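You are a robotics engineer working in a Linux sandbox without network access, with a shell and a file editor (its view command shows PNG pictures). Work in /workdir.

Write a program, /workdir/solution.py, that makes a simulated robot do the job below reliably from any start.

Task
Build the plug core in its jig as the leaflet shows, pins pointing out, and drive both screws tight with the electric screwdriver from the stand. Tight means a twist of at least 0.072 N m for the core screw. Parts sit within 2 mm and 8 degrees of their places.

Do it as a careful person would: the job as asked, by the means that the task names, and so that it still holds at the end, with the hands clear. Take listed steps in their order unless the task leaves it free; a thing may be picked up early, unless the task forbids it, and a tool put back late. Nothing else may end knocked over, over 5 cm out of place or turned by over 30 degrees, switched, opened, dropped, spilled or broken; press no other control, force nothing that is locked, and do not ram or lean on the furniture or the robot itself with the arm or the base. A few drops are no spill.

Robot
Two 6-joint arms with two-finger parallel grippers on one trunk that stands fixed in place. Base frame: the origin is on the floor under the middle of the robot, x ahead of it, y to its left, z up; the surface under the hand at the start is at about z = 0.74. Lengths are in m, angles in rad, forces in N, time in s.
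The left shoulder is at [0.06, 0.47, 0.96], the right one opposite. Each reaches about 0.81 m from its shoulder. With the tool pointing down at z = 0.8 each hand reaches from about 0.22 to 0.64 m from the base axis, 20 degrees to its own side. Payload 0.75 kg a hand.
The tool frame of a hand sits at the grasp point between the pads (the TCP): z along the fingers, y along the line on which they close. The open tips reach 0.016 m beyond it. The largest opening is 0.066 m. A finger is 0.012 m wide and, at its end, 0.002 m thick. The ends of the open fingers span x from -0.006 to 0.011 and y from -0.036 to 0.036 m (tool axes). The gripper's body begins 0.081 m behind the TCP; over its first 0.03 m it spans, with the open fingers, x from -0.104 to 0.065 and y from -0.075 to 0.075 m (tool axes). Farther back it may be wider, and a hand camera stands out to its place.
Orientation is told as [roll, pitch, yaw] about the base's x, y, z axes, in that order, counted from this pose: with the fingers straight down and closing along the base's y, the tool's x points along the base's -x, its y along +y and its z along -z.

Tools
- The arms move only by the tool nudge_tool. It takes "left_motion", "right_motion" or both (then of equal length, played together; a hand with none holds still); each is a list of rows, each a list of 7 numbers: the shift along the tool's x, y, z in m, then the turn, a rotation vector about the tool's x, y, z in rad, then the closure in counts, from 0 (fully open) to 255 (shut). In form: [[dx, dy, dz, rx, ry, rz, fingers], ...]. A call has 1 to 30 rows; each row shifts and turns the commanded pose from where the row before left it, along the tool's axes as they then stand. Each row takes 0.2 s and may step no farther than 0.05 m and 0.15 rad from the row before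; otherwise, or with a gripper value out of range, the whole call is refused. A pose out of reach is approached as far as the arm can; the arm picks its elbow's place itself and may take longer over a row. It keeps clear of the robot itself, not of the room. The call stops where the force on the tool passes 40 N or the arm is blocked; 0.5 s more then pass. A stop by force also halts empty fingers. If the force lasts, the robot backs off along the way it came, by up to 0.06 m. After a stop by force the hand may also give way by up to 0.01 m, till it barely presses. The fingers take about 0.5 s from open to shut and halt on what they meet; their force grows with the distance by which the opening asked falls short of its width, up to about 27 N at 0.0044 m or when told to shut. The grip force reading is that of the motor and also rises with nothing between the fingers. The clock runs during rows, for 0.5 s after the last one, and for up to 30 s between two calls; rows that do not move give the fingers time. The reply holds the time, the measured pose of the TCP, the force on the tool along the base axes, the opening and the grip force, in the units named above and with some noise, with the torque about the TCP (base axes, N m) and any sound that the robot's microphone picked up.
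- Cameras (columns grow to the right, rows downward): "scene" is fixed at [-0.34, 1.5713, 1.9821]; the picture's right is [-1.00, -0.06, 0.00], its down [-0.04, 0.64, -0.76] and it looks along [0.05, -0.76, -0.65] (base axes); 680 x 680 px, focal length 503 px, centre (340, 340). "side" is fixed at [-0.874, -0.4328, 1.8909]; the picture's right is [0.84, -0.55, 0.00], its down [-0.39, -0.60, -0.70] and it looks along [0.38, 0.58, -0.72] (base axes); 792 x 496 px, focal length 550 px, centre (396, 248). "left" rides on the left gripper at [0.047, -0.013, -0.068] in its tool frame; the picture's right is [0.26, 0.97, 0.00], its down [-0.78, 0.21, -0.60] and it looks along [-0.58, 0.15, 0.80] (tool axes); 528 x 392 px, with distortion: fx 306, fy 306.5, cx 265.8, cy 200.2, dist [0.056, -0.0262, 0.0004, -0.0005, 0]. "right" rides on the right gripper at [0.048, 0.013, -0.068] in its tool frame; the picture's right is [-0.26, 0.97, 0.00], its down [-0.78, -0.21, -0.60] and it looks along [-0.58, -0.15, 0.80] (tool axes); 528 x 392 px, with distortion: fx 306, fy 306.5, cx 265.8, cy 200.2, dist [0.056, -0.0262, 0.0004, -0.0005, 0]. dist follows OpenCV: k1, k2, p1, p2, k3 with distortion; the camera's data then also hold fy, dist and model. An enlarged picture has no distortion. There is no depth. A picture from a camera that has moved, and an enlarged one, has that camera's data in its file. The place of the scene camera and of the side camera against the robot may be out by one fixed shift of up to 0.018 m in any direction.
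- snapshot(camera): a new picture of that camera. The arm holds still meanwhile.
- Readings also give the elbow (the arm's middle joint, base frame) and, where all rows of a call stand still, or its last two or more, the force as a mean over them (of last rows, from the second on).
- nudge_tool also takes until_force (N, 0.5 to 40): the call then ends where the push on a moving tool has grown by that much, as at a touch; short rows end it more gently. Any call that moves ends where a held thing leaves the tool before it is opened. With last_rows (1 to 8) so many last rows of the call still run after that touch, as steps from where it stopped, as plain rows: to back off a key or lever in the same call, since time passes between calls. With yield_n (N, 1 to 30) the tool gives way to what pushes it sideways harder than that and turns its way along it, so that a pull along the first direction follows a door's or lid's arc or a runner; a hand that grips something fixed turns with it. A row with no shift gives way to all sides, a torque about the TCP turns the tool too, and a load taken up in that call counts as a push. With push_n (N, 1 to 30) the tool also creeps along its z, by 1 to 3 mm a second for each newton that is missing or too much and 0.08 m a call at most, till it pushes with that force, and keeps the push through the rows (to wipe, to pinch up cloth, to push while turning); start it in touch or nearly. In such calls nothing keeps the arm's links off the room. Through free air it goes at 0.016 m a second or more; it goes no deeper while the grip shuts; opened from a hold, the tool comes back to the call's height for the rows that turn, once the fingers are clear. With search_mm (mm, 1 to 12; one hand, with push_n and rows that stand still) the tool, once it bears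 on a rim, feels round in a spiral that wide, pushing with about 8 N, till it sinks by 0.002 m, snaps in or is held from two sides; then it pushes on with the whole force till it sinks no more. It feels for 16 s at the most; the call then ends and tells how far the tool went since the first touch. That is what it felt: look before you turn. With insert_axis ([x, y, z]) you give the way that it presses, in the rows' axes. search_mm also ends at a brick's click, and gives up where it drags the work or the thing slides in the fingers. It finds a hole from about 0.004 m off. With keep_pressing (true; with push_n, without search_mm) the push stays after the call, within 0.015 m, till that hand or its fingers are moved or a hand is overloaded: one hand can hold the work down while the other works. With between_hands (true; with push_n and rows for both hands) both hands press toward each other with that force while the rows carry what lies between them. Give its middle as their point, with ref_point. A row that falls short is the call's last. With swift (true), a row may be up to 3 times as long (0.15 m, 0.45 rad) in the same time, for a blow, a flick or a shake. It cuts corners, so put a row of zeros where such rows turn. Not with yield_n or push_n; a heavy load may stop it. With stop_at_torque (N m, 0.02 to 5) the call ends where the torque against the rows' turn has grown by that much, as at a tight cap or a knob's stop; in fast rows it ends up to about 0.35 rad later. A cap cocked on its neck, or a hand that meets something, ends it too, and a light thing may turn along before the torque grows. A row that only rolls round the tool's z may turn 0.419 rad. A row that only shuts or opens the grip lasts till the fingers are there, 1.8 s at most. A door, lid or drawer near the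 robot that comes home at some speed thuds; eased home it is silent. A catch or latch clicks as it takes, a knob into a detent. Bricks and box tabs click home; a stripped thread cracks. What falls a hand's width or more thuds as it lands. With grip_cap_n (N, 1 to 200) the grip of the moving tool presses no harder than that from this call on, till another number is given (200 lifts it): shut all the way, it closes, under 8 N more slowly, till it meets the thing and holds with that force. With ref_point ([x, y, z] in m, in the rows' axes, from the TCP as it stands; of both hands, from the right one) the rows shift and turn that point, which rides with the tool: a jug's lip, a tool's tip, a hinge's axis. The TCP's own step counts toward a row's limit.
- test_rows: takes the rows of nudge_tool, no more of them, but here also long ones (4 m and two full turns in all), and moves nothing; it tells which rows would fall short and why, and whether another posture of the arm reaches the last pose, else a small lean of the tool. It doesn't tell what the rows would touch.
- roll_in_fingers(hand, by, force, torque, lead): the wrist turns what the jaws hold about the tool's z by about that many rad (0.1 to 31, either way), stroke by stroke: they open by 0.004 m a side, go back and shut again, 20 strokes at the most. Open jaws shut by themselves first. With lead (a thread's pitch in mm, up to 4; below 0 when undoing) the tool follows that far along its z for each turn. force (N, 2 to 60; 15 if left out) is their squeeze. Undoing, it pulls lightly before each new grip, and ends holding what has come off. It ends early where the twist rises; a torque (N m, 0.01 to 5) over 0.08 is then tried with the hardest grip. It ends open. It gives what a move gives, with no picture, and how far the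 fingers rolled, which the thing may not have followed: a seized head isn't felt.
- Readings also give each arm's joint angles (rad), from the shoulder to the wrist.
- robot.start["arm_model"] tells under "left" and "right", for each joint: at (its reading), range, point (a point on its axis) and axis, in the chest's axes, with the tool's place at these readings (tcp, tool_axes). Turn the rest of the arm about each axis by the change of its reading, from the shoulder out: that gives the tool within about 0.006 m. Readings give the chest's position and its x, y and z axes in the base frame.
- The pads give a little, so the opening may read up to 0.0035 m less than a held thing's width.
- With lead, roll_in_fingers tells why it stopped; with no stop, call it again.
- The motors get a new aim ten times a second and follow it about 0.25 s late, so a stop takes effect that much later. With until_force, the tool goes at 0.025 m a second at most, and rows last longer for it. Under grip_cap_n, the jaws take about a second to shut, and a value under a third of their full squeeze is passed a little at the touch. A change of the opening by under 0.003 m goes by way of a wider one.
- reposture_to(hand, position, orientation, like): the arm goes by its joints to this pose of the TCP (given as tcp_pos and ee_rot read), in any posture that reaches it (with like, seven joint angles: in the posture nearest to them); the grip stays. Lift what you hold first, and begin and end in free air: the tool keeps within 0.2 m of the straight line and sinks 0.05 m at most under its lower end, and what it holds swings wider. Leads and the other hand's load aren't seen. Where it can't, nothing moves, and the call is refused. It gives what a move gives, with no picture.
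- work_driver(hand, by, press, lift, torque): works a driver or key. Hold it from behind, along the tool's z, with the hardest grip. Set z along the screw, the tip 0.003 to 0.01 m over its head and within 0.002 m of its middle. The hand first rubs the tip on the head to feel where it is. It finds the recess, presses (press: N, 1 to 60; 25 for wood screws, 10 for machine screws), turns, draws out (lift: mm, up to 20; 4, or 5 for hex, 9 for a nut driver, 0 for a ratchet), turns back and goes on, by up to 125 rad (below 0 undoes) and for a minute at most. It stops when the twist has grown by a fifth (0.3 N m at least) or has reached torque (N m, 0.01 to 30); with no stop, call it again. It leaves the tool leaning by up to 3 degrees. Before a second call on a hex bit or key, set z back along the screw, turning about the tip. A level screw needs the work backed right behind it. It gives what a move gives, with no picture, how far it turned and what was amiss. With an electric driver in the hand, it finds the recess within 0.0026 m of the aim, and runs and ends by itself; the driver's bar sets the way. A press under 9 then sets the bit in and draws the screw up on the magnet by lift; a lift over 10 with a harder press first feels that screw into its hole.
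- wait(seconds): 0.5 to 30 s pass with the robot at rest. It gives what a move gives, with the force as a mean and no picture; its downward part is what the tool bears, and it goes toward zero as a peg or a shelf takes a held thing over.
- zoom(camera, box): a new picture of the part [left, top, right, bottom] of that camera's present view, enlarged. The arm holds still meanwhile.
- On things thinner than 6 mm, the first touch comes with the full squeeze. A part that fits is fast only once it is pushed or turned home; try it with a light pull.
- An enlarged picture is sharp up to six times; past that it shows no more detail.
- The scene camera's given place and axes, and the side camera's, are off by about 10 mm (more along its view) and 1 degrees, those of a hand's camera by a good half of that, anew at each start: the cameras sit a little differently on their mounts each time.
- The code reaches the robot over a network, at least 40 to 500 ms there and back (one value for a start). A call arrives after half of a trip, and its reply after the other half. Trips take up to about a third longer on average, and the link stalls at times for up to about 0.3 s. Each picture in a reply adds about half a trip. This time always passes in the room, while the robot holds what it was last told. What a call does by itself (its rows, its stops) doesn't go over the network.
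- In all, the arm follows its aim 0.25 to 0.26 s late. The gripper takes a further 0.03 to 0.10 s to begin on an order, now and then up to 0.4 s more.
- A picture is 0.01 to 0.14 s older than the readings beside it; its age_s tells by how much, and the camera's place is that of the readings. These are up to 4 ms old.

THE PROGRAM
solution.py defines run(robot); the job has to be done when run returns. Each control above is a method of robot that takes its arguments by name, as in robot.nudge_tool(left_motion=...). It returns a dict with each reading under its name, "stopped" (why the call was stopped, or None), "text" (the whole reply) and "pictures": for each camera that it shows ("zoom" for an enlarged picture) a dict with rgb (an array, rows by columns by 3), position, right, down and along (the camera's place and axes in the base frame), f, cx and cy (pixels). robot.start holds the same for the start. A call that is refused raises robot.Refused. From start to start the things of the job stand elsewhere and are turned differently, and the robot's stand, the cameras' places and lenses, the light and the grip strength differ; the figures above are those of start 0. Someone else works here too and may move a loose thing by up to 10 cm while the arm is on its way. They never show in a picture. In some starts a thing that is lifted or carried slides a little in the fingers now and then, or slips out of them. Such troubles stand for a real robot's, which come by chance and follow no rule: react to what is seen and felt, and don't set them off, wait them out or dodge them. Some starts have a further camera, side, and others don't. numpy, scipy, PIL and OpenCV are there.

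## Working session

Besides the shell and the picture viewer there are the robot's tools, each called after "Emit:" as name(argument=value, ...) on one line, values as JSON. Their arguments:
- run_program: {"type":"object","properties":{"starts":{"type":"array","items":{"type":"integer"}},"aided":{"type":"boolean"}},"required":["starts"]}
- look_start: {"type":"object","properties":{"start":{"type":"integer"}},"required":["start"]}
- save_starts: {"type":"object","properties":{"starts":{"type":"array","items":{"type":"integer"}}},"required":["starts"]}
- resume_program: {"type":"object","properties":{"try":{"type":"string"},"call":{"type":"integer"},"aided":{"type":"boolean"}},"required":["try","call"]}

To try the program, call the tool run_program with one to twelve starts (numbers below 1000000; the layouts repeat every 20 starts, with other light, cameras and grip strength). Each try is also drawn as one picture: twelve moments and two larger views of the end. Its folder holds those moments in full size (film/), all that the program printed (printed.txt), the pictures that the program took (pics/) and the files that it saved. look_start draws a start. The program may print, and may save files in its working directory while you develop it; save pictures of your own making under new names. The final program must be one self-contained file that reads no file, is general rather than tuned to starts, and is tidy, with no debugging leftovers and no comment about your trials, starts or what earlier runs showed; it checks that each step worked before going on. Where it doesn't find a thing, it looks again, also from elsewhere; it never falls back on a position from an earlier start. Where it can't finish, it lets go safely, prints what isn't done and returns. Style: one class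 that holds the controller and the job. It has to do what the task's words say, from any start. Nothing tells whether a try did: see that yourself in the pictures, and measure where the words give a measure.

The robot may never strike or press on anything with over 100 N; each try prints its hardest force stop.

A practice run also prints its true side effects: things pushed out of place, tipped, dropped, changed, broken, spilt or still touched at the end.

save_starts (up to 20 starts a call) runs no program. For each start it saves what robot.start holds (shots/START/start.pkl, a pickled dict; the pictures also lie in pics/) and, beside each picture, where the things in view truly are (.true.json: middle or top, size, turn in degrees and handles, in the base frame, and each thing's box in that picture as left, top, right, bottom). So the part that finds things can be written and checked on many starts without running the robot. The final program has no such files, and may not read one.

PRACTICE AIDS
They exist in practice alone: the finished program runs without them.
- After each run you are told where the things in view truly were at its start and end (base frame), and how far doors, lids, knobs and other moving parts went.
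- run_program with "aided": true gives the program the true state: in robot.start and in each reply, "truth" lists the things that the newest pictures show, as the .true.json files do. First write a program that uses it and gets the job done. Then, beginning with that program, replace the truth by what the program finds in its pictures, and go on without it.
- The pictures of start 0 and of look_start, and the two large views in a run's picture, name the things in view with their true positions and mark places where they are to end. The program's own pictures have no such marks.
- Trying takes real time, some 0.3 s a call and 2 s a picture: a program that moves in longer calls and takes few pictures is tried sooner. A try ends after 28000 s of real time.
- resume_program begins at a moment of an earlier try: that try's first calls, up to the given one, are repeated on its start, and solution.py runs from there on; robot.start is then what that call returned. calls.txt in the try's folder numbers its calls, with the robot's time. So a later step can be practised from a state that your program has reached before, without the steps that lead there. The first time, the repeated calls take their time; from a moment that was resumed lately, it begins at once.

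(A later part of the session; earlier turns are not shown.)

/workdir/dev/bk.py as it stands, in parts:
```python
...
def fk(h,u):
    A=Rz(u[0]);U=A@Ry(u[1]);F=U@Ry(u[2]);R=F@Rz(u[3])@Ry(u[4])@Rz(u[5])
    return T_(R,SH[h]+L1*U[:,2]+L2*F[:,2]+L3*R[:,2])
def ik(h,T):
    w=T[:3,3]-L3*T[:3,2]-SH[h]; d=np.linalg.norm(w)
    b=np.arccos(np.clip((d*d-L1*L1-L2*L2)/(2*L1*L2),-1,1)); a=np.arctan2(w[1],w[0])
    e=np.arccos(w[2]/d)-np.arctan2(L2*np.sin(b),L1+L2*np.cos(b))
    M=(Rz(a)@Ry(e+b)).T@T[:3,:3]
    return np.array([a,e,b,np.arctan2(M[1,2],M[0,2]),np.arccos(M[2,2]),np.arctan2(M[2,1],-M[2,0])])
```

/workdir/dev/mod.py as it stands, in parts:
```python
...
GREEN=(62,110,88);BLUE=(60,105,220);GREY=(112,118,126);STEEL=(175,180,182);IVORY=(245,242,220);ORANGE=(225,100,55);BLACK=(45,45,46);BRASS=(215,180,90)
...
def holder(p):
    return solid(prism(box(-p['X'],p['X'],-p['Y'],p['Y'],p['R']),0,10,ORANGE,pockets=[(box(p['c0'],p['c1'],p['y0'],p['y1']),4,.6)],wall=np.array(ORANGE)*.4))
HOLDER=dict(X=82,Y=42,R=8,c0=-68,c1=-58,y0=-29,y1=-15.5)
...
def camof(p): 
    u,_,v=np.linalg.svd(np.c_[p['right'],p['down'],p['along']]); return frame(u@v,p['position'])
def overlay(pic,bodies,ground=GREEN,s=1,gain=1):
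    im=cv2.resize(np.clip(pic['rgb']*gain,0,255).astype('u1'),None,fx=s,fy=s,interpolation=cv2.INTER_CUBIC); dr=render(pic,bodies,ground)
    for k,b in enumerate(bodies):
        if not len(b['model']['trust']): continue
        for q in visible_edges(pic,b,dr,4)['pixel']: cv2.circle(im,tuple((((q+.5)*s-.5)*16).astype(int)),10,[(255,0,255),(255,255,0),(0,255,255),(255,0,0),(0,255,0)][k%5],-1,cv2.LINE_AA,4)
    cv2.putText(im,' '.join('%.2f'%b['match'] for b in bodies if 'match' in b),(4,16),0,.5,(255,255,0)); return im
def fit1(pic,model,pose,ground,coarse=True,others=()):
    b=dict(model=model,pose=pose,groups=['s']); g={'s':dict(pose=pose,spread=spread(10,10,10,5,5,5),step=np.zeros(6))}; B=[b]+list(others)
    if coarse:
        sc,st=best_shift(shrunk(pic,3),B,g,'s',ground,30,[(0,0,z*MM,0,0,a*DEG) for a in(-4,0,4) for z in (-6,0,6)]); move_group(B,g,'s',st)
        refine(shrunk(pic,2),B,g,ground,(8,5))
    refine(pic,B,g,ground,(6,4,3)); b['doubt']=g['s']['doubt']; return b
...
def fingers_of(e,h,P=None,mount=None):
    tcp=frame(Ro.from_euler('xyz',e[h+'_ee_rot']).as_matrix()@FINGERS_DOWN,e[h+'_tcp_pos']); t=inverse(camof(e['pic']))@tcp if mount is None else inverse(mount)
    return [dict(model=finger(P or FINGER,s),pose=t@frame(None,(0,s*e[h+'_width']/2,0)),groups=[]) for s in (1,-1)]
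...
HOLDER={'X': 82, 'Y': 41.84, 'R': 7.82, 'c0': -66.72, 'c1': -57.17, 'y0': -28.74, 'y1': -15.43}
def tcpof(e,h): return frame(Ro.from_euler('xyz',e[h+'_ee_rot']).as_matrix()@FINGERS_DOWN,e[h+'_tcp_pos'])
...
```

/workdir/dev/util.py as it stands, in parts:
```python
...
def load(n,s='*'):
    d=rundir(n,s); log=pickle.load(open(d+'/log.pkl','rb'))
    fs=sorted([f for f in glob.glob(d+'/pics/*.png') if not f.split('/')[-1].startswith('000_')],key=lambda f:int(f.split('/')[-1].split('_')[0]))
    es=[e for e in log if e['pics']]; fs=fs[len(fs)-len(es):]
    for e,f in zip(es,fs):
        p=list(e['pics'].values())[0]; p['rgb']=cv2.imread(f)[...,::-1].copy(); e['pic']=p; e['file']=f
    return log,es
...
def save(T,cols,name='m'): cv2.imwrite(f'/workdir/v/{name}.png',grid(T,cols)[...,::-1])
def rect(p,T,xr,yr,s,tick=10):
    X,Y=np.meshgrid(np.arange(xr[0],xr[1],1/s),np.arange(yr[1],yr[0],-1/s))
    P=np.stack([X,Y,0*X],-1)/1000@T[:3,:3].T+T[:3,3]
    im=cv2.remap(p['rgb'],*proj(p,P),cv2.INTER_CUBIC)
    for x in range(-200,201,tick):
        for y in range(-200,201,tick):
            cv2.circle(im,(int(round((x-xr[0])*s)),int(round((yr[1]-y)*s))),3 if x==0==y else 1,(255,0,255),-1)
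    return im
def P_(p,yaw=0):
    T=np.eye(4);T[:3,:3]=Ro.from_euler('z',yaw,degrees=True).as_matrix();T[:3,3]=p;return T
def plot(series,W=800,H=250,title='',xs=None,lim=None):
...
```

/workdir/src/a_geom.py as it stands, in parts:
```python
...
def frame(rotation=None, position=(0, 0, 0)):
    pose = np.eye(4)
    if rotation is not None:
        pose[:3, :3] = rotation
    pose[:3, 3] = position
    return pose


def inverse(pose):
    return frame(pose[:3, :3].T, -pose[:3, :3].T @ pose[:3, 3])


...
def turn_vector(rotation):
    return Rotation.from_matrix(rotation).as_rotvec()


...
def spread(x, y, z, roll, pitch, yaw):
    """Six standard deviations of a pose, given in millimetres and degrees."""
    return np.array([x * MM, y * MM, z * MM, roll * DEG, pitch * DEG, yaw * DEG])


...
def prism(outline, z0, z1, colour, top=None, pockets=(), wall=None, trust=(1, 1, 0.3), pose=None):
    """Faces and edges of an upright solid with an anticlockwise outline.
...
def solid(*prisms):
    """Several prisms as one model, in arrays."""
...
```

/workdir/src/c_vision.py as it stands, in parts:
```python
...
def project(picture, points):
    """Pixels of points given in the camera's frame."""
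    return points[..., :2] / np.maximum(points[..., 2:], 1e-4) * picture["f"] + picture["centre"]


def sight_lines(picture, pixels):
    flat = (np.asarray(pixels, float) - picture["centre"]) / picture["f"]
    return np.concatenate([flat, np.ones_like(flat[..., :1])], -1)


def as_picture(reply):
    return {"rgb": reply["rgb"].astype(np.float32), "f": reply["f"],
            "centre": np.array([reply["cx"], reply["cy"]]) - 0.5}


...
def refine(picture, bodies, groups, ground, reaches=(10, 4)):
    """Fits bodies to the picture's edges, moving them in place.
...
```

View /workdir/v/m.png

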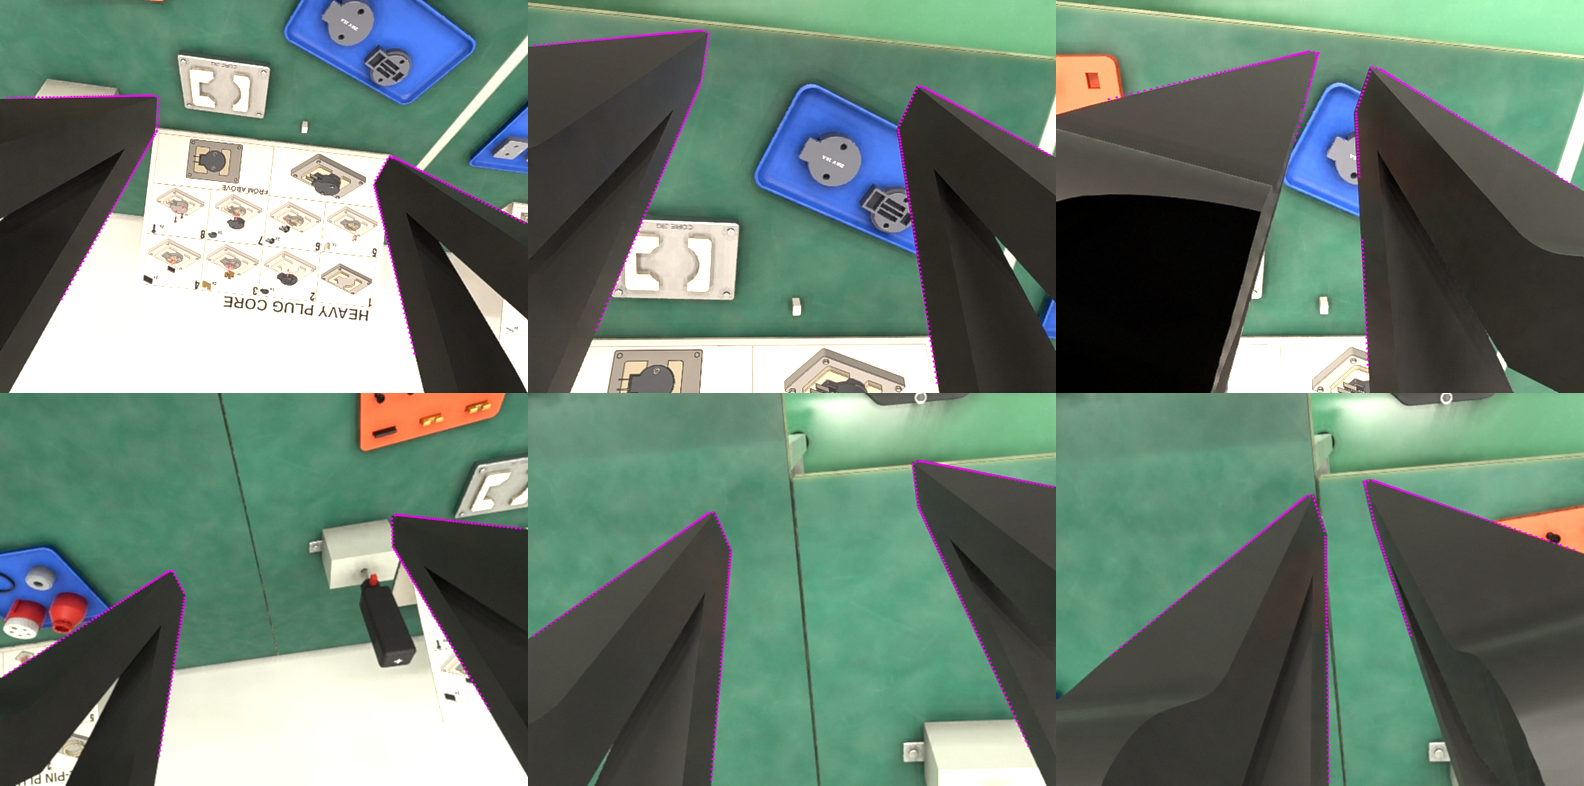

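```bash
cd /workdir/dev && cat >> mod.py <<'E'
FINGER={'x0b': -16.26, 'x1b': 18.21, 'yib': 4.37, 'yob': 21.74, 'yit': 0.23, 'x0t': -0.76, 'x1t': 9.08, 'yot': 1.69, 'zt': 15.46}
E
python - <<'E'
from util import *
log,es=load(3)
save([e['pic']['rgb'] for e in es[19:25]],3)
for e in es[19:25]: print(e['pic']['f'],e['pic']['position'])
for t in es[23]['truth'] or []: print(t)
log,es=load(7,1)
seen=set()
for e in es:
  for t in e['truth']:
    if t['name'] not in seen: seen.add(t['name']); print({k:v for k,v in t.items() if k!='box'})
E
```

```text
495.5 [ 0.261 -0.158  0.947]
495.5 [ 0.17  -0.153  0.905]
495.5 [ 0.199 -0.269  0.907]
306.0 [0.331 0.136 0.975]
617.3 [0.331 0.136 0.975]
1226.6 [0.331 0.136 0.975]
{'name': 'core shell', 'centre': [0.373, 0.324, 0.75], 'size': [0.06, 0.05, 0.012], 'yaw': -95.0, 'tilt': 0, 'foot_top_z': [0.744, 0.756]}
{'name': 'core cover', 'centre': [0.389, 0.23, 0.752], 'size': [0.058, 0.05, 0.016], 'yaw': 53.0, 'tilt': 0, 'foot_top_z': [0.744, 0.76]}
{'name': 'contact fork', 'centre': [0.313, -0.135, 0.752], 'size': [0.022, 0.004, 0.016], 'yaw': -97.0, 'tilt': 0, 'foot_top_z': [0.744, 0.76]}
{'name': 'contact fork', 'centre': [0.306, -0.187, 0.752], 'size': [0.022, 0.004, 0.016], 'yaw': -97.0, 'tilt': 0, 'foot_top_z': [0.744, 0.76]}
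{'name': 'divider', 'centre': [0.299, -0.241, 0.752], 'size': [0.026, 0.003, 0.016], 'yaw': -97.0, 'tilt': 0, 'foot_top_z': [0.744, 0.76]}
{'name': 'prong carrier', 'centre': [0.264, -0.168, 0.752], 'size': [0.029, 0.017, 0.016], 'yaw': -97.0, 'tilt': 0, 'foot_top_z': [0.744, 0.76]}
{'name': 'core screw', 'centre': [0.258, -0.213, 0.755], 'size': [0.009, 0.009, 0.021], 'yaw': -97.0, 'tilt': 0, 'foot_top_z': [0.744, 0.765]}
{'name': 'core screw', 'centre': [0.254, -0.245, 0.755], 'size': [0.009, 0.009, 0.021], 'yaw': -97.0, 'tilt': 0, 'foot_top_z': [0.744, 0.765]}
{'name': 'electric cross screwdriver', 'centre': [0.442, -0.178, 0.899], 'size': [0.042, 0.042, 0.134], 'yaw': -90.0, 'tilt': 2, 'foot_top_z': [0.831, 0.967]}
{'name': 'core parts holder', 'centre': [0.284, -0.184, 0.745], 'size': [0.164, 0.084, 0.01], 'yaw': -97.0, 'tilt': 0, 'foot_top_z': [0.74, 0.75]}
{'name': 'way bar (green end pushed in: it drives in; red: o', 'centre': [0.436, -0.179, 0.849], 'moves': 'slides', 'axis': [-1.0, 0.0, 0.02], 'now': 0.005, 'shut_open': [-0.005, 0.005]}
{'name': 'core leaflet', 'centre': [0.615, 0.152, 0.873], 'size': [0.42, 0.193, 0.265], 'yaw': -77.0, 'tilt': 0, 'foot_top_z': [0.74, 1.005]}
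{'name': 'shell tray', 'centre': [0.369, 0.277, 0.747], 'size': [0.21, 0.11, 0.014], 'yaw': -95.0, 'tilt': 0, 'foot_top_z': [0.74, 0.754]}
{'name': 'electric cross screwdriver shaft', 'centre': [0.44, -0.18, 0.795], 'moves': 'turns', 'axis': [0.02, 0.02, 1.0], 'pivot': [0.439, -0.181, 0.746], 'now': 0.0, 'shut_open': [0.0, 360.0]}
{'name': 'core shell', 'centre': [0.449, 0.352, 0.75], 'size': [0.06, 0.05, 0.012], 'yaw': -117.0, 'tilt': 0, 'foot_top_z': [0.744, 0.756]}
{'name': 'core cover', 'centre': [0.398, 0.282, 0.752], 'size': [0.058, 0.05, 0.016], 'yaw': -112.0, 'tilt': 0, 'foot_top_z': [0.744, 0.76]}
{'name': 'contact fork', 'centre': [0.392, 0.044, 0.752], 'size': [0.022, 0.004, 0.016], 'yaw': -84.0, 'tilt': 0, 'foot_top_z': [0.744, 0.76]}
{'name': 'divider', 'centre': [0.403, -0.062, 0.752], 'size': [0.026, 0.003, 0.016], 'yaw': -84.0, 'tilt': 0, 'foot_top_z': [0.744, 0.76]}
{'name': 'thermal cutout', 'centre': [0.576, 0.27, 0.748], 'size': [0.008, 0.012, 0.016], 'yaw': -86.0, 'tilt': 0, 'foot_top_z': [0.74, 0.756]}
{'name': 'prong carrier', 'centre': [0.352, 0.001, 0.752], 'size': [0.029, 0.017, 0.016], 'yaw': -84.0, 'tilt': 0, 'foot_top_z': [0.744, 0.76]}
{'name': 'core screw', 'centre': [0.357, -0.044, 0.755], 'size': [0.009, 0.009, 0.021], 'yaw': -84.0, 'tilt': 0, 'foot_top_z': [0.744, 0.765]}
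{'name': 'shell tray', 'centre': [0.416, 0.326, 0.747], 'size': [0.21, 0.11, 0.014], 'yaw': -112.0, 'tilt': 0, 'foot_top_z': [0.74, 0.754]}
{'name': 'electric cross screwdriver', 'centre': [0.589, -0.08, 0.899], 'size': [0.042, 0.042, 0.134], 'yaw': -90.0, 'tilt': 0, 'foot_top_z': [0.832, 0.966]}
{'name': 'core parts holder', 'centre': [0.375, -0.01, 0.745], 'size': [0.164, 0.084, 0.01], 'yaw': -84.0, 'tilt': 0, 'foot_top_z': [0.74, 0.75]}
{'name': 'way bar (green end pushed in: it drives in; red: o', 'centre': [0.584, -0.08, 0.848], 'moves': 'slides', 'axis': [-1.0, 0.0, -0.01], 'now': 0.005, 'shut_open': [-0.005, 0.005]}
{'name': 'electric cross screwdriver shaft', 'centre': [0.59, -0.08, 0.795], 'moves': 'turns', 'axis': [-0.01, 0.0, 1.0], 'pivot': [0.59, -0.08, 0.746], 'now': 0.0, 'shut_open': [0.0, 360.0]}
```

View /workdir/v/m.png

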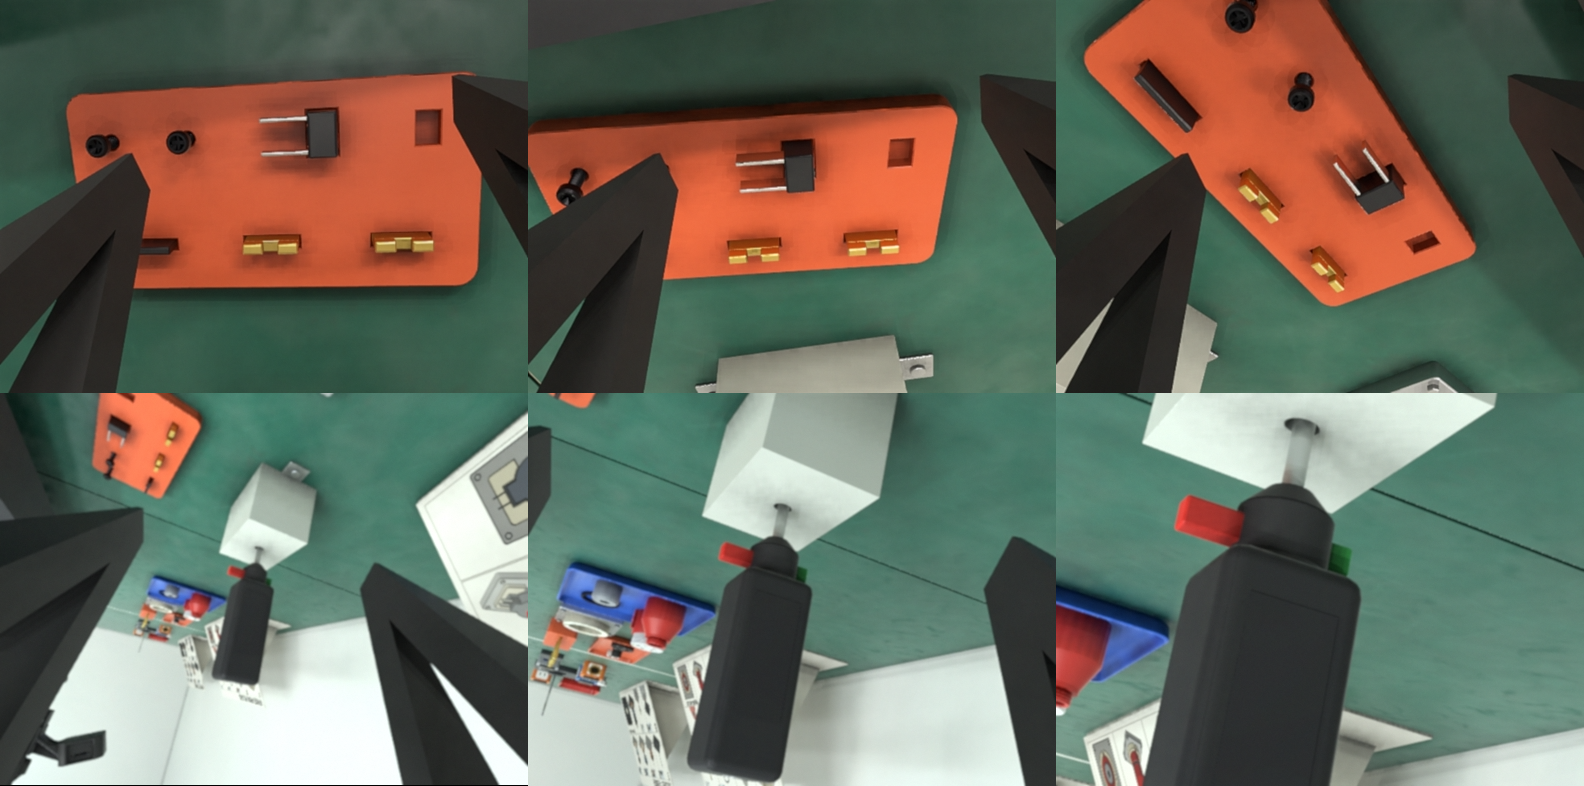

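```bash
cd /workdir/dev && cat e4.py e5.py; tail -22 e3.py; wc -l ../runs/00[456]*/printed.txt; cut -c1-170 ../runs/005*/printed.txt | head -50
```

```text
def run(robot):
    d=Dev(robot); rng=np.random.default_rng(0)
    L='left'
    d.go(L,tool((0.33,0.1,0.95),60))
    d.go(L,tool((0.37,0.03,0.82),90,-20))
    for k in range(12): d.by(L,(0,0,0),tag='zero')
    for k in range(15): d.by(L,(0.00002*(-1)**k,0,0),tag='tiny')
    for k in range(15): d.by(L,(0.0003*(-1)**k,0,0),tag='small')
    for k in range(15): d.by(L,(0.0003*(-1)**k,0,0),hold=3,tag='smallhold')
    for k in range(6):
        d.by(L,(0.001*(-1)**k,0,0),tag='one')
        for i in range(4): d.call('wait','one',seconds=0.5)
    for k in range(15): d.by(L,(0.0003*(-1)**k,0,0),until_force=20,tag='uf')
    for k in range(10): d.grip(L,20*(k%2)); d.log[-1]['tag']='grip'
    for k in range(15):
        T=d.cmd[L].copy(); T[0,3]+=0.0003*(k%2)
        d.call('reposture_to','rep',hand=L,position=T[:3,3].tolist(),orientation=Ro.from_matrix(T[:3,:3]@R0).as_euler('xyz').tolist())
    for k in range(3):
        d.by(L,(0.002*(-1)**k,0,0),tag='snap')
        for i in range(3): print(d.r['left_tcp_pos'],d.zoom(L,z=6,tag='snap')['position'])
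def run(robot):
    d=Dev(robot); rng=np.random.default_rng(0)
    L='left'
    d.go(L,tool((0.33,0.1,0.95),60))
    T=tool((0.37,0.03,0.83),90,-20); d.go(L,T)
    d.call('reposture_to','rep',hand=L,position=T[:3,3].tolist(),orientation=Ro.from_matrix(T[:3,:3]@R0).as_euler('xyz').tolist())
    d.call('wait','',seconds=30)
    for a,st,hold in ((3,.03,0),(6,.03,0),(12,.03,0),(12,.03,3),(12,.001,0)):
        for k in range(16):
            G=T.copy(); G[0,3]+=a*.0005*(-1)**k; d.go(L,G,st=st,hold=hold,tag=f'{a} {st} {hold}')
    for a,hold in ((.001,0),(.003,0),(.02,0),(.02,3)):
        for k in range(16): d.go(L,T@T_(Rz(a/2*(-1)**k)),hold=hold,tag=f'rot {a} {hold}')
    for ax in range(3):
      for sg in (1,-1):
        for k in range(30): d.by(L,np.eye(3)[ax]*sg*(.0005 if ax<2 else .001),tag=f'ramp{ax}')
    d.go(L,d.aim(L,(0.25,-0.2,1.08),0.42,-90,54)); 
    try: d.zoom(L,z=1,tag='hand')
    except robot.Refused as e: print('refused',e)
    for yaw in (0,90):
        d.go(R,tool((0.25,-0.2,1.0),yaw)); d.zoom(L,z=1.7,tag='hand'); d.zoom(L,v=150,u=270,z=5,tag='hand')
    d.grip(R,240); d.zoom(L,z=1.7,tag='hand'); d.zoom(L,v=150,u=270,z=6,tag='hand'); d.grip(R,0)
    d.go(R,tool((0.25,-0.35,1.0),0))
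    d.go(L,tool((0.33,0.1,0.95),60))
    jig=(0.372,0.035,0.752)
    d.go(L,d.aim(L,jig,0.16,90,-25)); d.show(L); 
    u0=ik(L,d.cmd[L]); u=u0.copy()
    for k in range(16):
        u=u0+rng.normal(size=6)*np.array([.01,.008,.012,.02,.02,.03]); d.go(L,fk(L,u),tag='rand'); d.zoom(L,z=1.4,tag='jig')
    d.go(L,d.aim(L,jig,0.2,90,-25)); u0=ik(L,d.cmd[L]); u=u0.copy()
    for j in range(6):
        for sg,n in ((1,8),(-1,14),(1,12),(-1,6)):
            for k in range(n):
                u[j]+=0.003*sg; d.go(L,fk(L,u),tag=f'j{j}')
    for k in range(6): d.go(L,fk(L,u),tag='zero')
    for k in range(4): d.call('wait','wait',seconds=2)
    print(d.r['text'][:600])
    print(robot.test_rows(left_motion=[[0,0,-0.05,0,0,0,0]])['text'])
  20 ../runs/004_start7/printed.txt
   9 ../runs/005_start7/printed.txt
   0 ../runs/006_start7/printed.txt
  29 total
[0.3682, 0.0333, 0.8107] [0.3826 0.0101 0.8896]
[0.3682, 0.0333, 0.8107] [0.3826 0.0101 0.8896]
[0.3682, 0.0333, 0.8107] [0.3826 0.0101 0.8896]
[0.3681, 0.0334, 0.8107] [0.3827 0.0101 0.8896]
[0.3681, 0.0334, 0.8107] [0.3827 0.0101 0.8895]
[0.3681, 0.0334, 0.8107] [0.3827 0.0101 0.8895]
[0.3679, 0.0335, 0.8105] [0.3826 0.0102 0.8894]
[0.3679, 0.0335, 0.8105] [0.3826 0.0102 0.8894]
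[0.3679, 0.0335, 0.8105] [0.3826 0.0101 0.8894]
```

```bash
cd /workdir/dev && cat > m5.py <<'E'
from mod import *
exec(open('bk.py').read())
def jac(h,u):
    T=fk(h,u); J=np.zeros((6,6))
    for i in range(6):
        v=u.copy(); v[i]+=1e-6; S=fk(h,v); J[:3,i]=(S[:3,3]-T[:3,3])/1e-6; J[3:,i]=turn_vector(S[:3,:3]@T[:3,:3].T)/1e-6
    return J
log,_=load(4); L=[e for e in log if e['tag'] in ['j%d'%j for j in range(6)]]
h='left';T=[]
for j in range(6):
    E=[e for e in L if e['tag']=='j%d'%j]
    uc=np.array([ik(h,e['cmd'][h]) for e in E]); um=np.array([ik(h,tcpof(e,h)) for e in E])
    tau=np.array([jac(h,u).T@np.r_[e[h+'_contact_force'],e[h+'_ft_torque']] for u,e in zip(um,E)])
    d=(uc-um)[:,j]; print(j,np.polyfit(d,tau[:,j],1),np.corrcoef(d,tau[:,j])[0,1].round(2),d.min().round(4),d.max().round(4),tau[:,j].min().round(2),tau[:,j].max().round(2))
    T.append(plot([1000*(uc[:,j]-uc[0,j]),1000*(um[:,j]-uc[0,j])],400,200,f'j{j}'))
log,_=load(6)
for ax in range(3):
    E=[e for e in log if e['tag']==f'ramp{ax}']; C=np.array([e['cmd'][h][:3,3] for e in E]);P=np.array([e[h+'_tcp_pos'] for e in E])
    T.append(plot([1000*(C[:,ax]-C[0,ax])]+list(1000*(P-P[0]).T),400,200,f'ramp{ax}'))
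save(T,3)
E
python m5.py
```

```text
0 [-7.0768  0.022 ] -0.15 -0.0083 0.0076 -0.57 0.5
1 [-24.8815  -0.0815] -0.64 -0.0236 0.0087 -0.82 0.94
2 [-85.1206   0.252 ] -0.55 -0.002 0.0093 -1.05 0.66
3 [-1.2358  0.0223] -0.06 -0.0077 0.0121 -0.15 0.21
4 [-30.6063  -0.1262] -0.69 -0.0171 0.01 -0.44 0.68
5 [-2.2983  0.0031] -0.63 -0.0137 0.0122 -0.07 0.06
```

View /workdir/v/m.png

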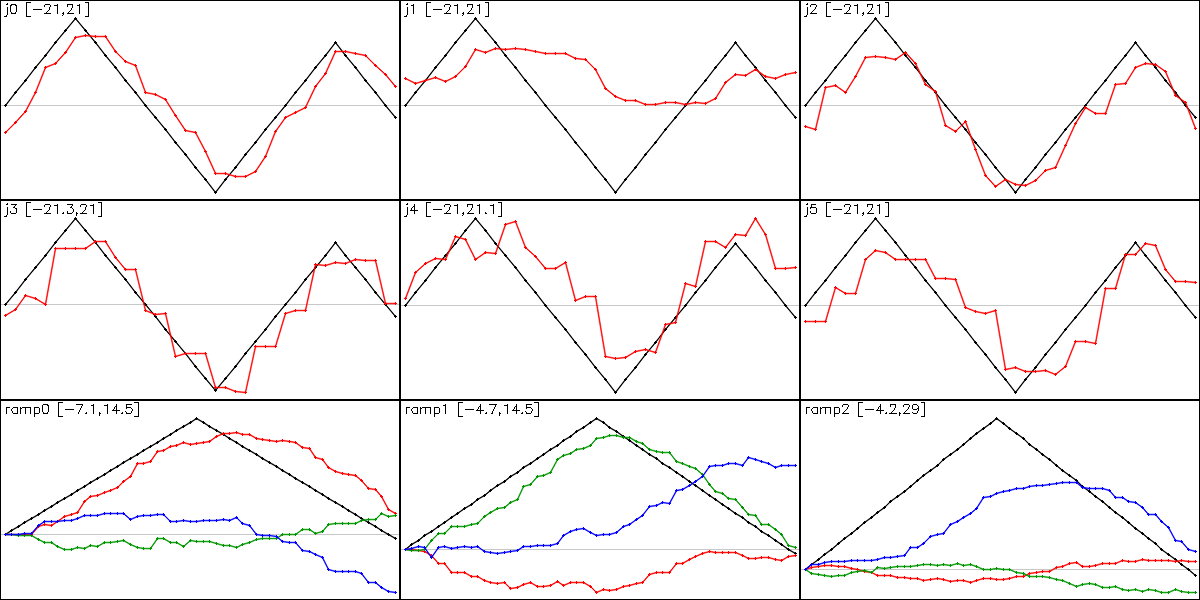

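```bash
cd /workdir/dev && python - <<'E'
from util import *
T=[]
for s in (2,3,4,5,6,8,9,10):
    log,es=load(7,s)
    T+=[cv2.resize(es[k]['pic']['rgb'],None,fx=.75,fy=.75,interpolation=cv2.INTER_AREA) for k in (3,2)]
save(T,4)
import json,glob
for s in range(20):
    D={}
    for f in glob.glob(f'/workdir/shots/{s}/**/*.true.json',recursive=True):
        j=json.load(open(f)); j=j['things'] if isinstance(j,dict) and 'things' in j else j
        for t in j: D[t['name']]=t
    try:
        for e in load(7,s)[1]:
            for t in e['truth']: D[t['name']]=t
    except Exception: pass
    print(s,' '.join(n.split()[-1][:4]+'(%d,%d,%d)'%(D[n]['centre'][0]*1000,D[n]['centre'][1]*1000,D[n]['yaw']) if n in D else '-' for n in ('electric cross screwdriver','core parts holder','shell tray','core shell','core cover','thermal cutout','core leaflet')))
E
```

```text
0 scre(489,-80,-90) hold(301,63,-96) tray(345,354,-74) shel(313,408,-3) cove(378,303,104) cuto(321,194,-8) -
1 scre(589,-80,-90) hold(375,-10,-84) tray(416,326,-112) shel(449,352,-117) cove(398,282,-112) cuto(576,270,-86) leaf(720,229,-89)
2 scre(589,-230,-90) hold(382,-135,-87) tray(435,214,-59) shel(426,254,-149) cove(460,173,-59) cuto(468,-263,56) -
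3 scre(439,-180,-90) hold(328,-183,-83) tray(390,227,-95) shel(394,273,-95) cove(379,154,-170) cuto(465,10,13) leaf(635,-5,-89)
4 scre(489,-280,-90) hold(380,-228,-81) tray(289,46,-93) shel(292,93,-93) cove(286,-2,-93) cuto(273,-175,170) leaf(650,120,-106)
5 scre(539,-280,-90) hold(398,-257,-78) tray(401,140,-105) shel(429,208,178) cove(388,94,-105) cuto(503,-364,-55) -
6 scre(489,-230,-90) hold(306,-205,-112) tray(369,221,-80) shel(361,267,-80) cove(377,174,-80) cuto(409,-186,169) leaf(642,-31,-85)
7 scre(439,-180,-90) hold(284,-184,-97) tray(369,277,-95) shel(373,324,-95) cove(389,230,53) - leaf(615,152,-77)
8 scre(489,-180,-90) hold(283,-163,-98) tray(324,188,-101) shel(321,252,-25) cove(329,143,-45) cuto(366,-299,-48) leaf(662,143,-109)
9 scre(539,-180,-90) hold(433,-159,-104) tray(463,254,-101) shel(484,320,-81) cove(478,201,36) cuto(341,152,40) -
10 scre(539,-130,-90) hold(369,-103,-116) tray(496,329,-77) shel(486,375,-77) cove(507,282,-77) cuto(277,138,86) -
11 scre(489,-180,-90) hold(362,-146,-94) tray(344,204,-119) shel(384,267,154) cove(315,138,-83) cuto(235,-149,-136) leaf(636,235,-93)
12 scre(589,-180,-90) hold(402,-52,-64) tray(515,286,-119) shel(512,307,165) cove(464,225,-104) cuto(383,-185,151) -
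13 scre(539,-180,-90) hold(414,-192,-62) tray(368,232,-71) shel(352,277,-71) cove(374,173,-113) cuto(426,-50,-4) leaf(668,110,-102)
14 scre(439,-130,-90) hold(324,-82,-120) tray(345,334,-92) shel(344,361,-75) cove(325,275,-72) cuto(329,-250,20) leaf(648,238,-77)
15 scre(539,-230,-90) hold(357,-180,-68) tray(438,210,-104) shel(455,241,68) cove(426,164,-104) - leaf(747,76,-75)
16 scre(439,-180,-90) hold(238,-61,-79) tray(312,251,-111) shel(342,274,-19) cove(273,204,130) cuto(416,-78,-152) leaf(553,143,-93)
17 scre(539,-230,-90) hold(322,-120,-79) tray(390,117,-117) shel(425,157,122) cove(375,77,-162) cuto(428,-126,33) leaf(743,34,-79)
18 scre(539,-230,-90) hold(348,-223,-69) tray(467,241,-124) shel(494,279,-124) cove(430,182,-57) cuto(383,53,19) -
19 scre(589,-280,-90) hold(394,-254,-59) tray(449,174,-109) shel(464,205,-167) cove(417,104,-157) cuto(560,48,-90) -
```

View /workdir/v/m.png

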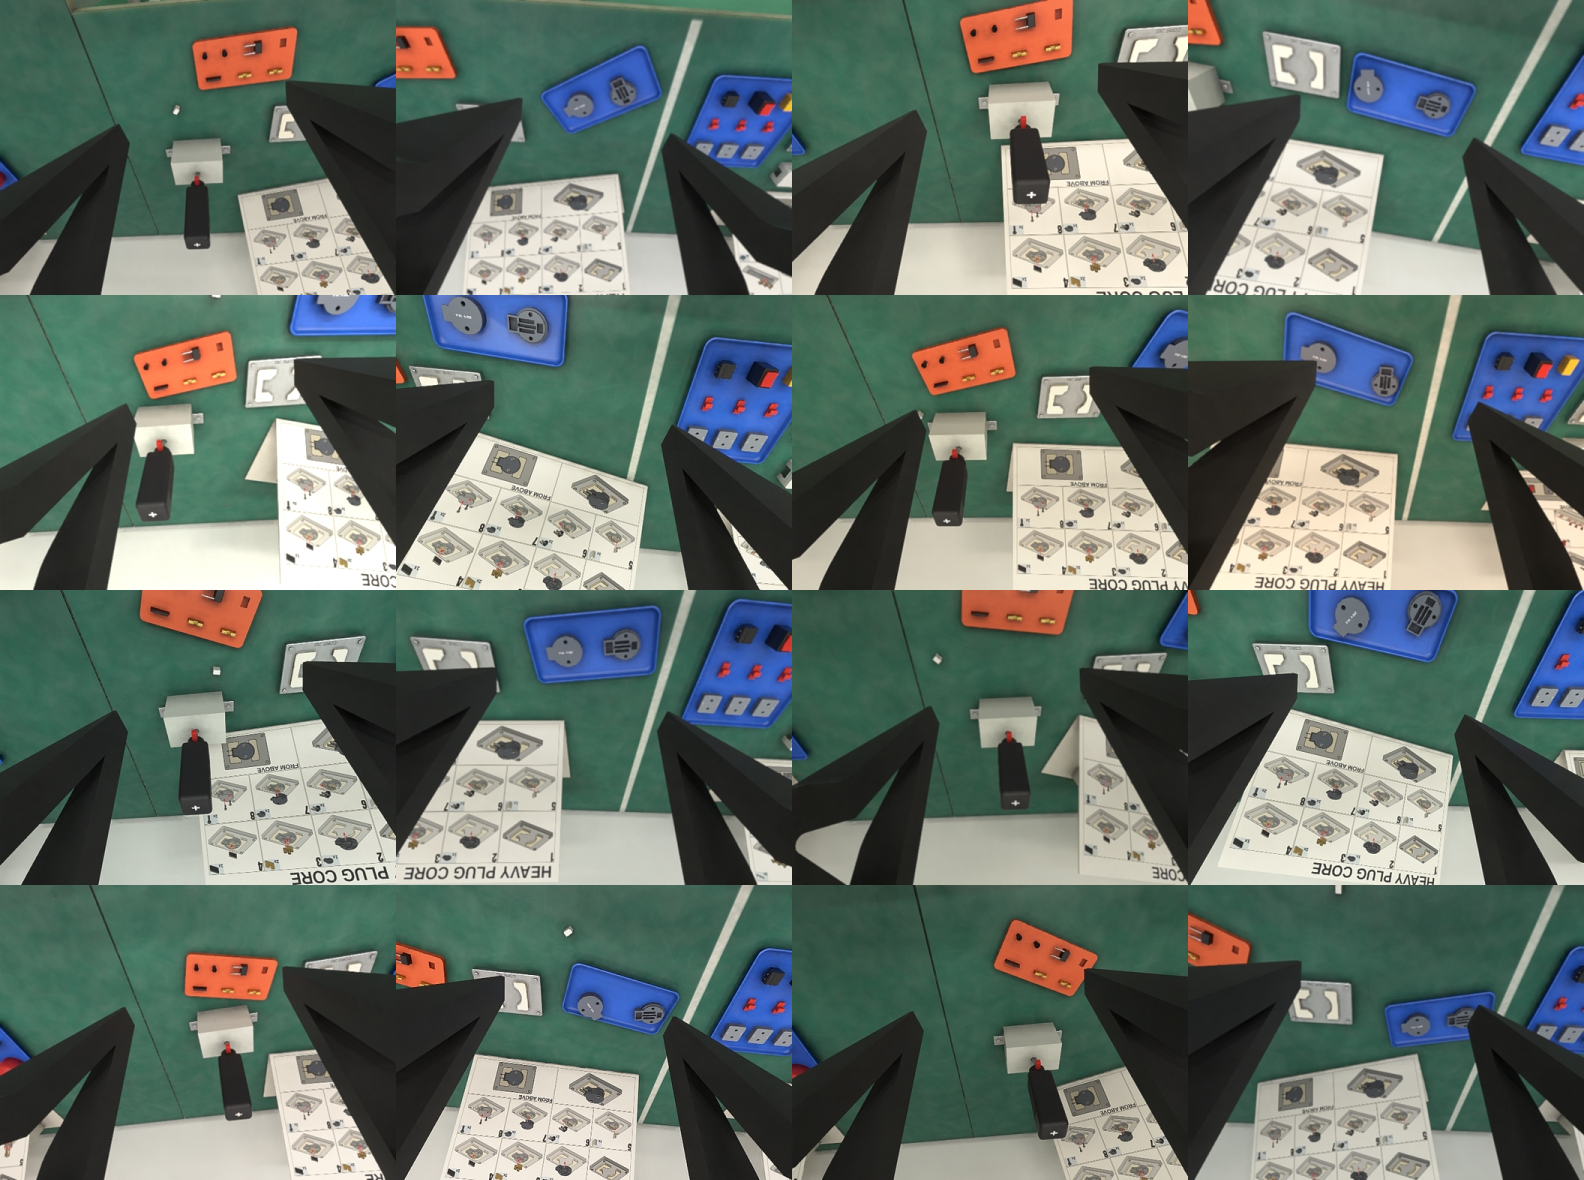

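```bash
cd /workdir/dev && cat > m6.py <<'E'
from mod import *
log,es=load(3)
def hparts(p):
    at=lambda x,y: frame(None,(x*MM,y*MM,4*MM))
    H=[prism(box(-82,82,-41.84,41.84,7.8),0,10,ORANGE,pockets=[(box(-66.72,-57.17,-28.74,-15.43),4,.6)],wall=np.array(ORANGE)*.4)]
    return solid(*H)
T=[]
for e in es[19:22]:
    pic=as_picture(e['pic']); b=fit1(pic,hparts({}),inverse(camof(e['pic']))@P_((.284,-.184,.74),-97),GREEN,True,fingers_of(e,'right'))
    W=camof(e['pic'])@b['pose']; print(b['match'])
    T.append(rect(e['pic'],W@P_((0,0,.020)),(-80,80),(-40,40),8))
save(T,1)
E
python m6.py
```

```text
0.9382664650783139
0.9628206260376624
0.9739485158145955
```

View /workdir/v/m.png

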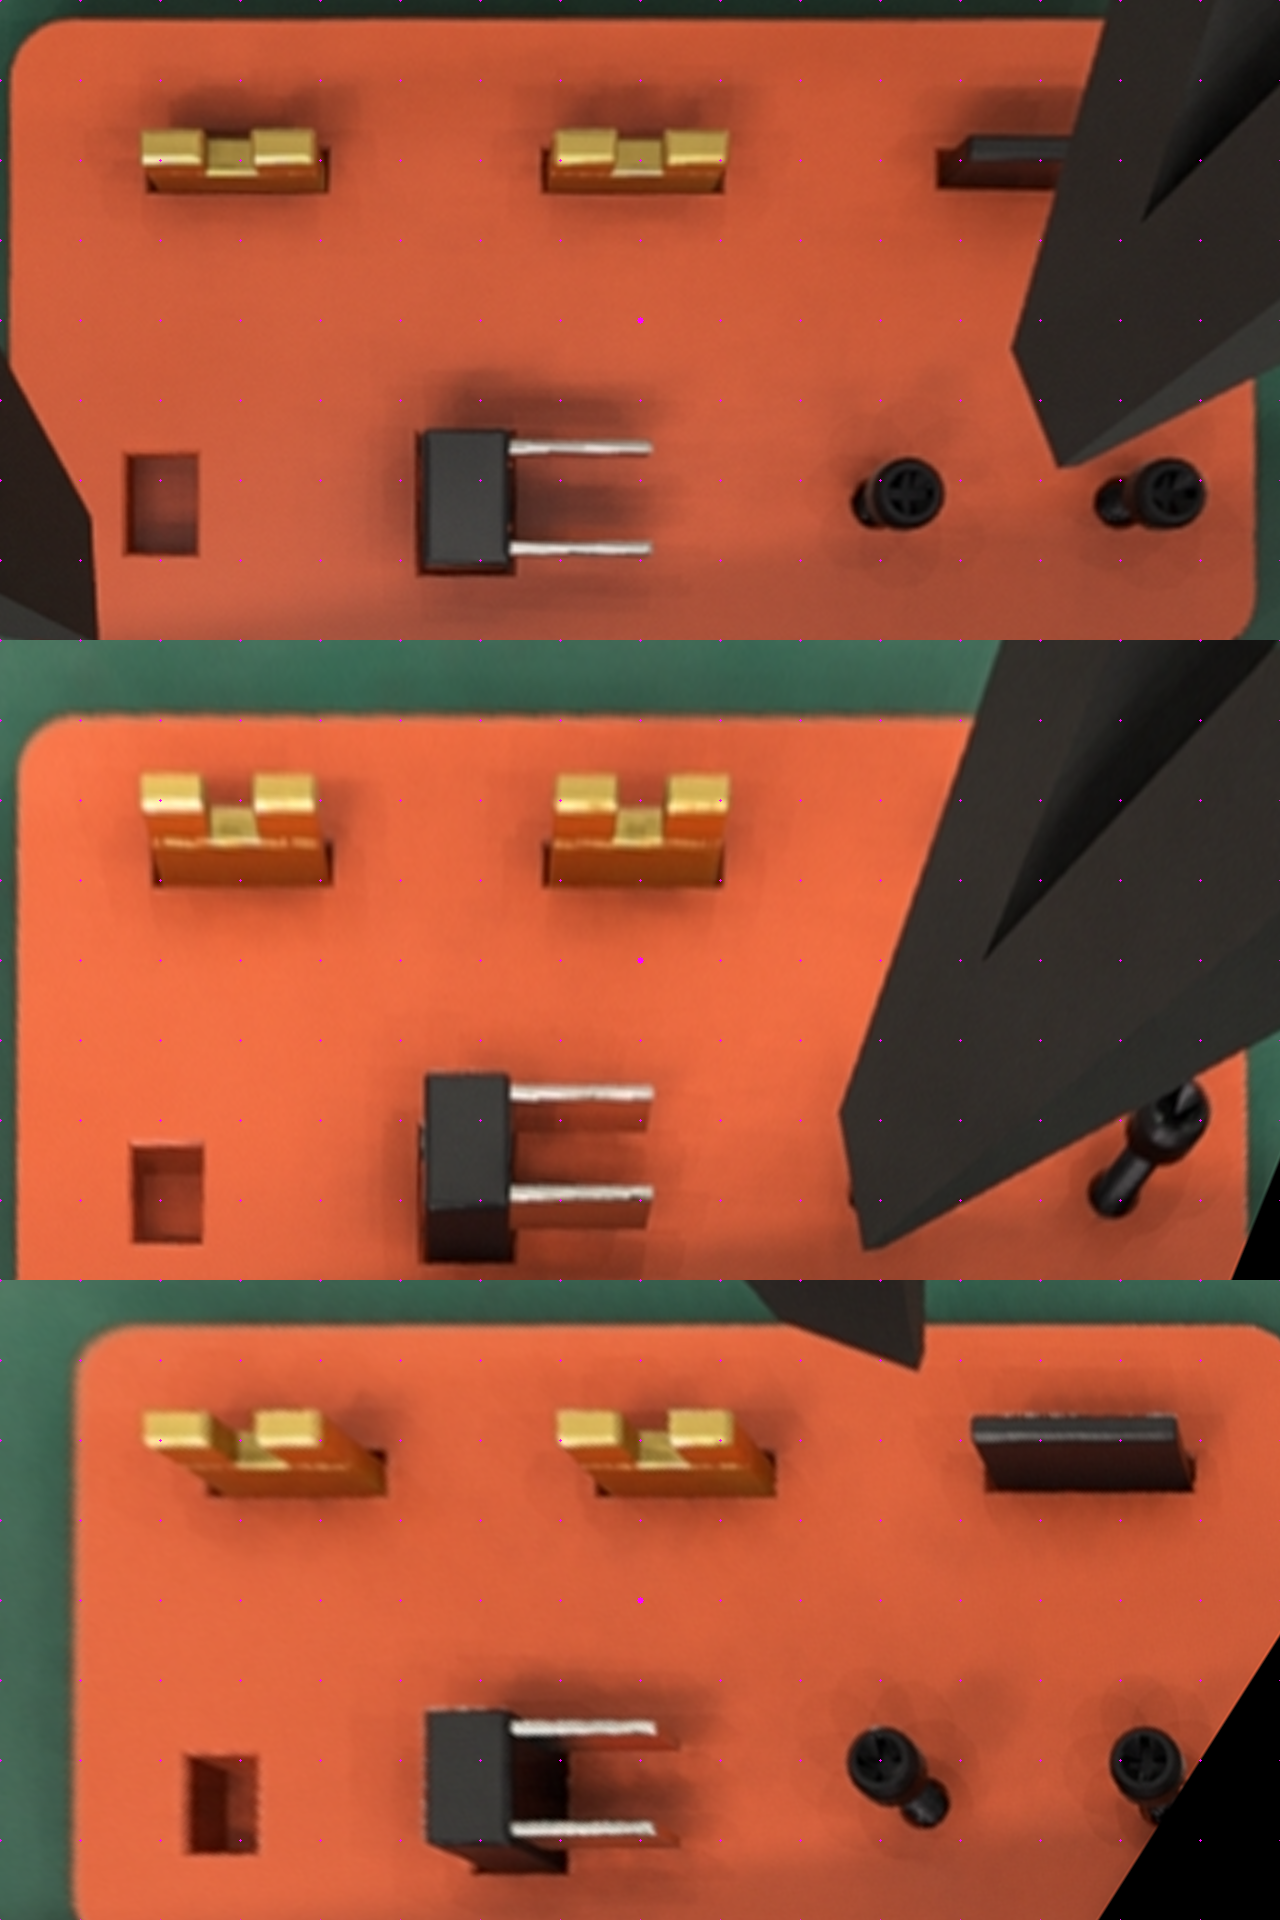

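```bash
cd /workdir/dev && cat > m7.py <<'E'
from mod import *
from scipy.optimize import least_squares
PALE=(205,208,200);RED=(205,45,40)
def stand(p): return solid(prism(box(-p['X'],p['X'],p['y0'],p['y1']),0,p['H'],PALE,wall=np.array(PALE)*.72,pockets=[(arc(p['r'],count=12),4,.3)],trust=(1,1,.5)))
ST=dict(X=45,y0=-28,y1=28,H=66,r=5)
def findholder(e):
    pic=as_picture(e['pic']);C=camof(e['pic']);r=pic['rgb']; m=((r[...,0]>1.7*r[...,1])&(r[...,1]>1.25*r[...,2])&(r[...,0]>100)).astype('u1')
    cs=cv2.findContours(m,0,1)[0]
    if not cs: return
    c=max(cs,key=cv2.contourArea)[:,0]; d=sight_lines(pic,c)@C[:3,:3].T; P=C[:3,3]+d*((.75-C[2,3])/d[:,2:]); (x,y),(w,h),a=cv2.minAreaRect(P[:,:2].astype('f'))
    if w<h: a+=90
    if np.sin(a*DEG)>0: a+=180
    b=fit1(pic,holder(HOLDER),inverse(C)@P_((x,y,.74),a),GREEN,False)
    for i in range(2):
        g={'s':dict(pose=b['pose'],spread=spread(20,20,20,5,5,5),step=np.zeros(6))}; refine(pic,[b],g,GREEN,(12,6,3))
    return b
T=[];V=[]
for s in (0,1,2,3,4,5,6,8,9,10):
    log,es=load(7,s); D={t['name']:t for e in es for t in e['truth']}
    for k,e in enumerate(es[:6]):
        b=findholder(e)
        if b and b['match']>.85 and b['shown']>330:
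            t=D['core parts holder']; C=P_((*t['centre'][:2],.74),t['yaw'])@inverse(b['pose']); C0=camof(e['pic'])
            if k in (2,3): print(s,k,round(b['match'],2),((C[:3,3]-C0[:3,3])*1000).round(),(turn_vector(C[:3,:3]@C0[:3,:3].T)/DEG).round(1))
            if k==3 and s in(2,3,6,9,10):
                pic=as_picture(e['pic']); t=D['electric cross screwdriver']
                sb=dict(model=stand(ST),pose=inverse(C)@P_((*t['centre'][:2],.74),-90),groups=[]); V.append(dict(pic=pic,pose=fit1(pic,sb['model'],sb['pose'],GREEN)['pose']))
                q=project(pic,sb['pose'][:3,3]).astype(int); T.append(overlay(pic,[b,sb],s=3)[max(0,3*q[1]-130):3*q[1]+270,3*q[0]-200:3*q[0]+200])
save(T,5); pickle.dump(V,open('standv.pkl','wb'))
E
python m7.py
```

```text
0 2 1.0 [-3. -2. -2.] [-2.4  2.2  1.3]
1 2 1.0 [ -3. -37.  36.] [ 6.5 -1.1  3.1]
1 3 0.89 [  9. -15.   4.] [ 0.1  5.9 -1.9]
2 3 1.0 [ 8.  1. -2.] [-1.3 -1.3 -0.3]
3 3 1.0 [ 22. -13.  -3.] [-1.4  2.3  1.4]
4 3 1.0 [13. -0.  3.] [-0.   1.1  0.5]
5 3 1.0 [ 9.  2. -2.] [-1.6 -2.   2.2]
9 3 1.0 [3. 4. 7.] [ 1.   0.  -4.4]
10 3 0.98 [  6. -12.  -1.] [2.3 3.5 0.6]
```

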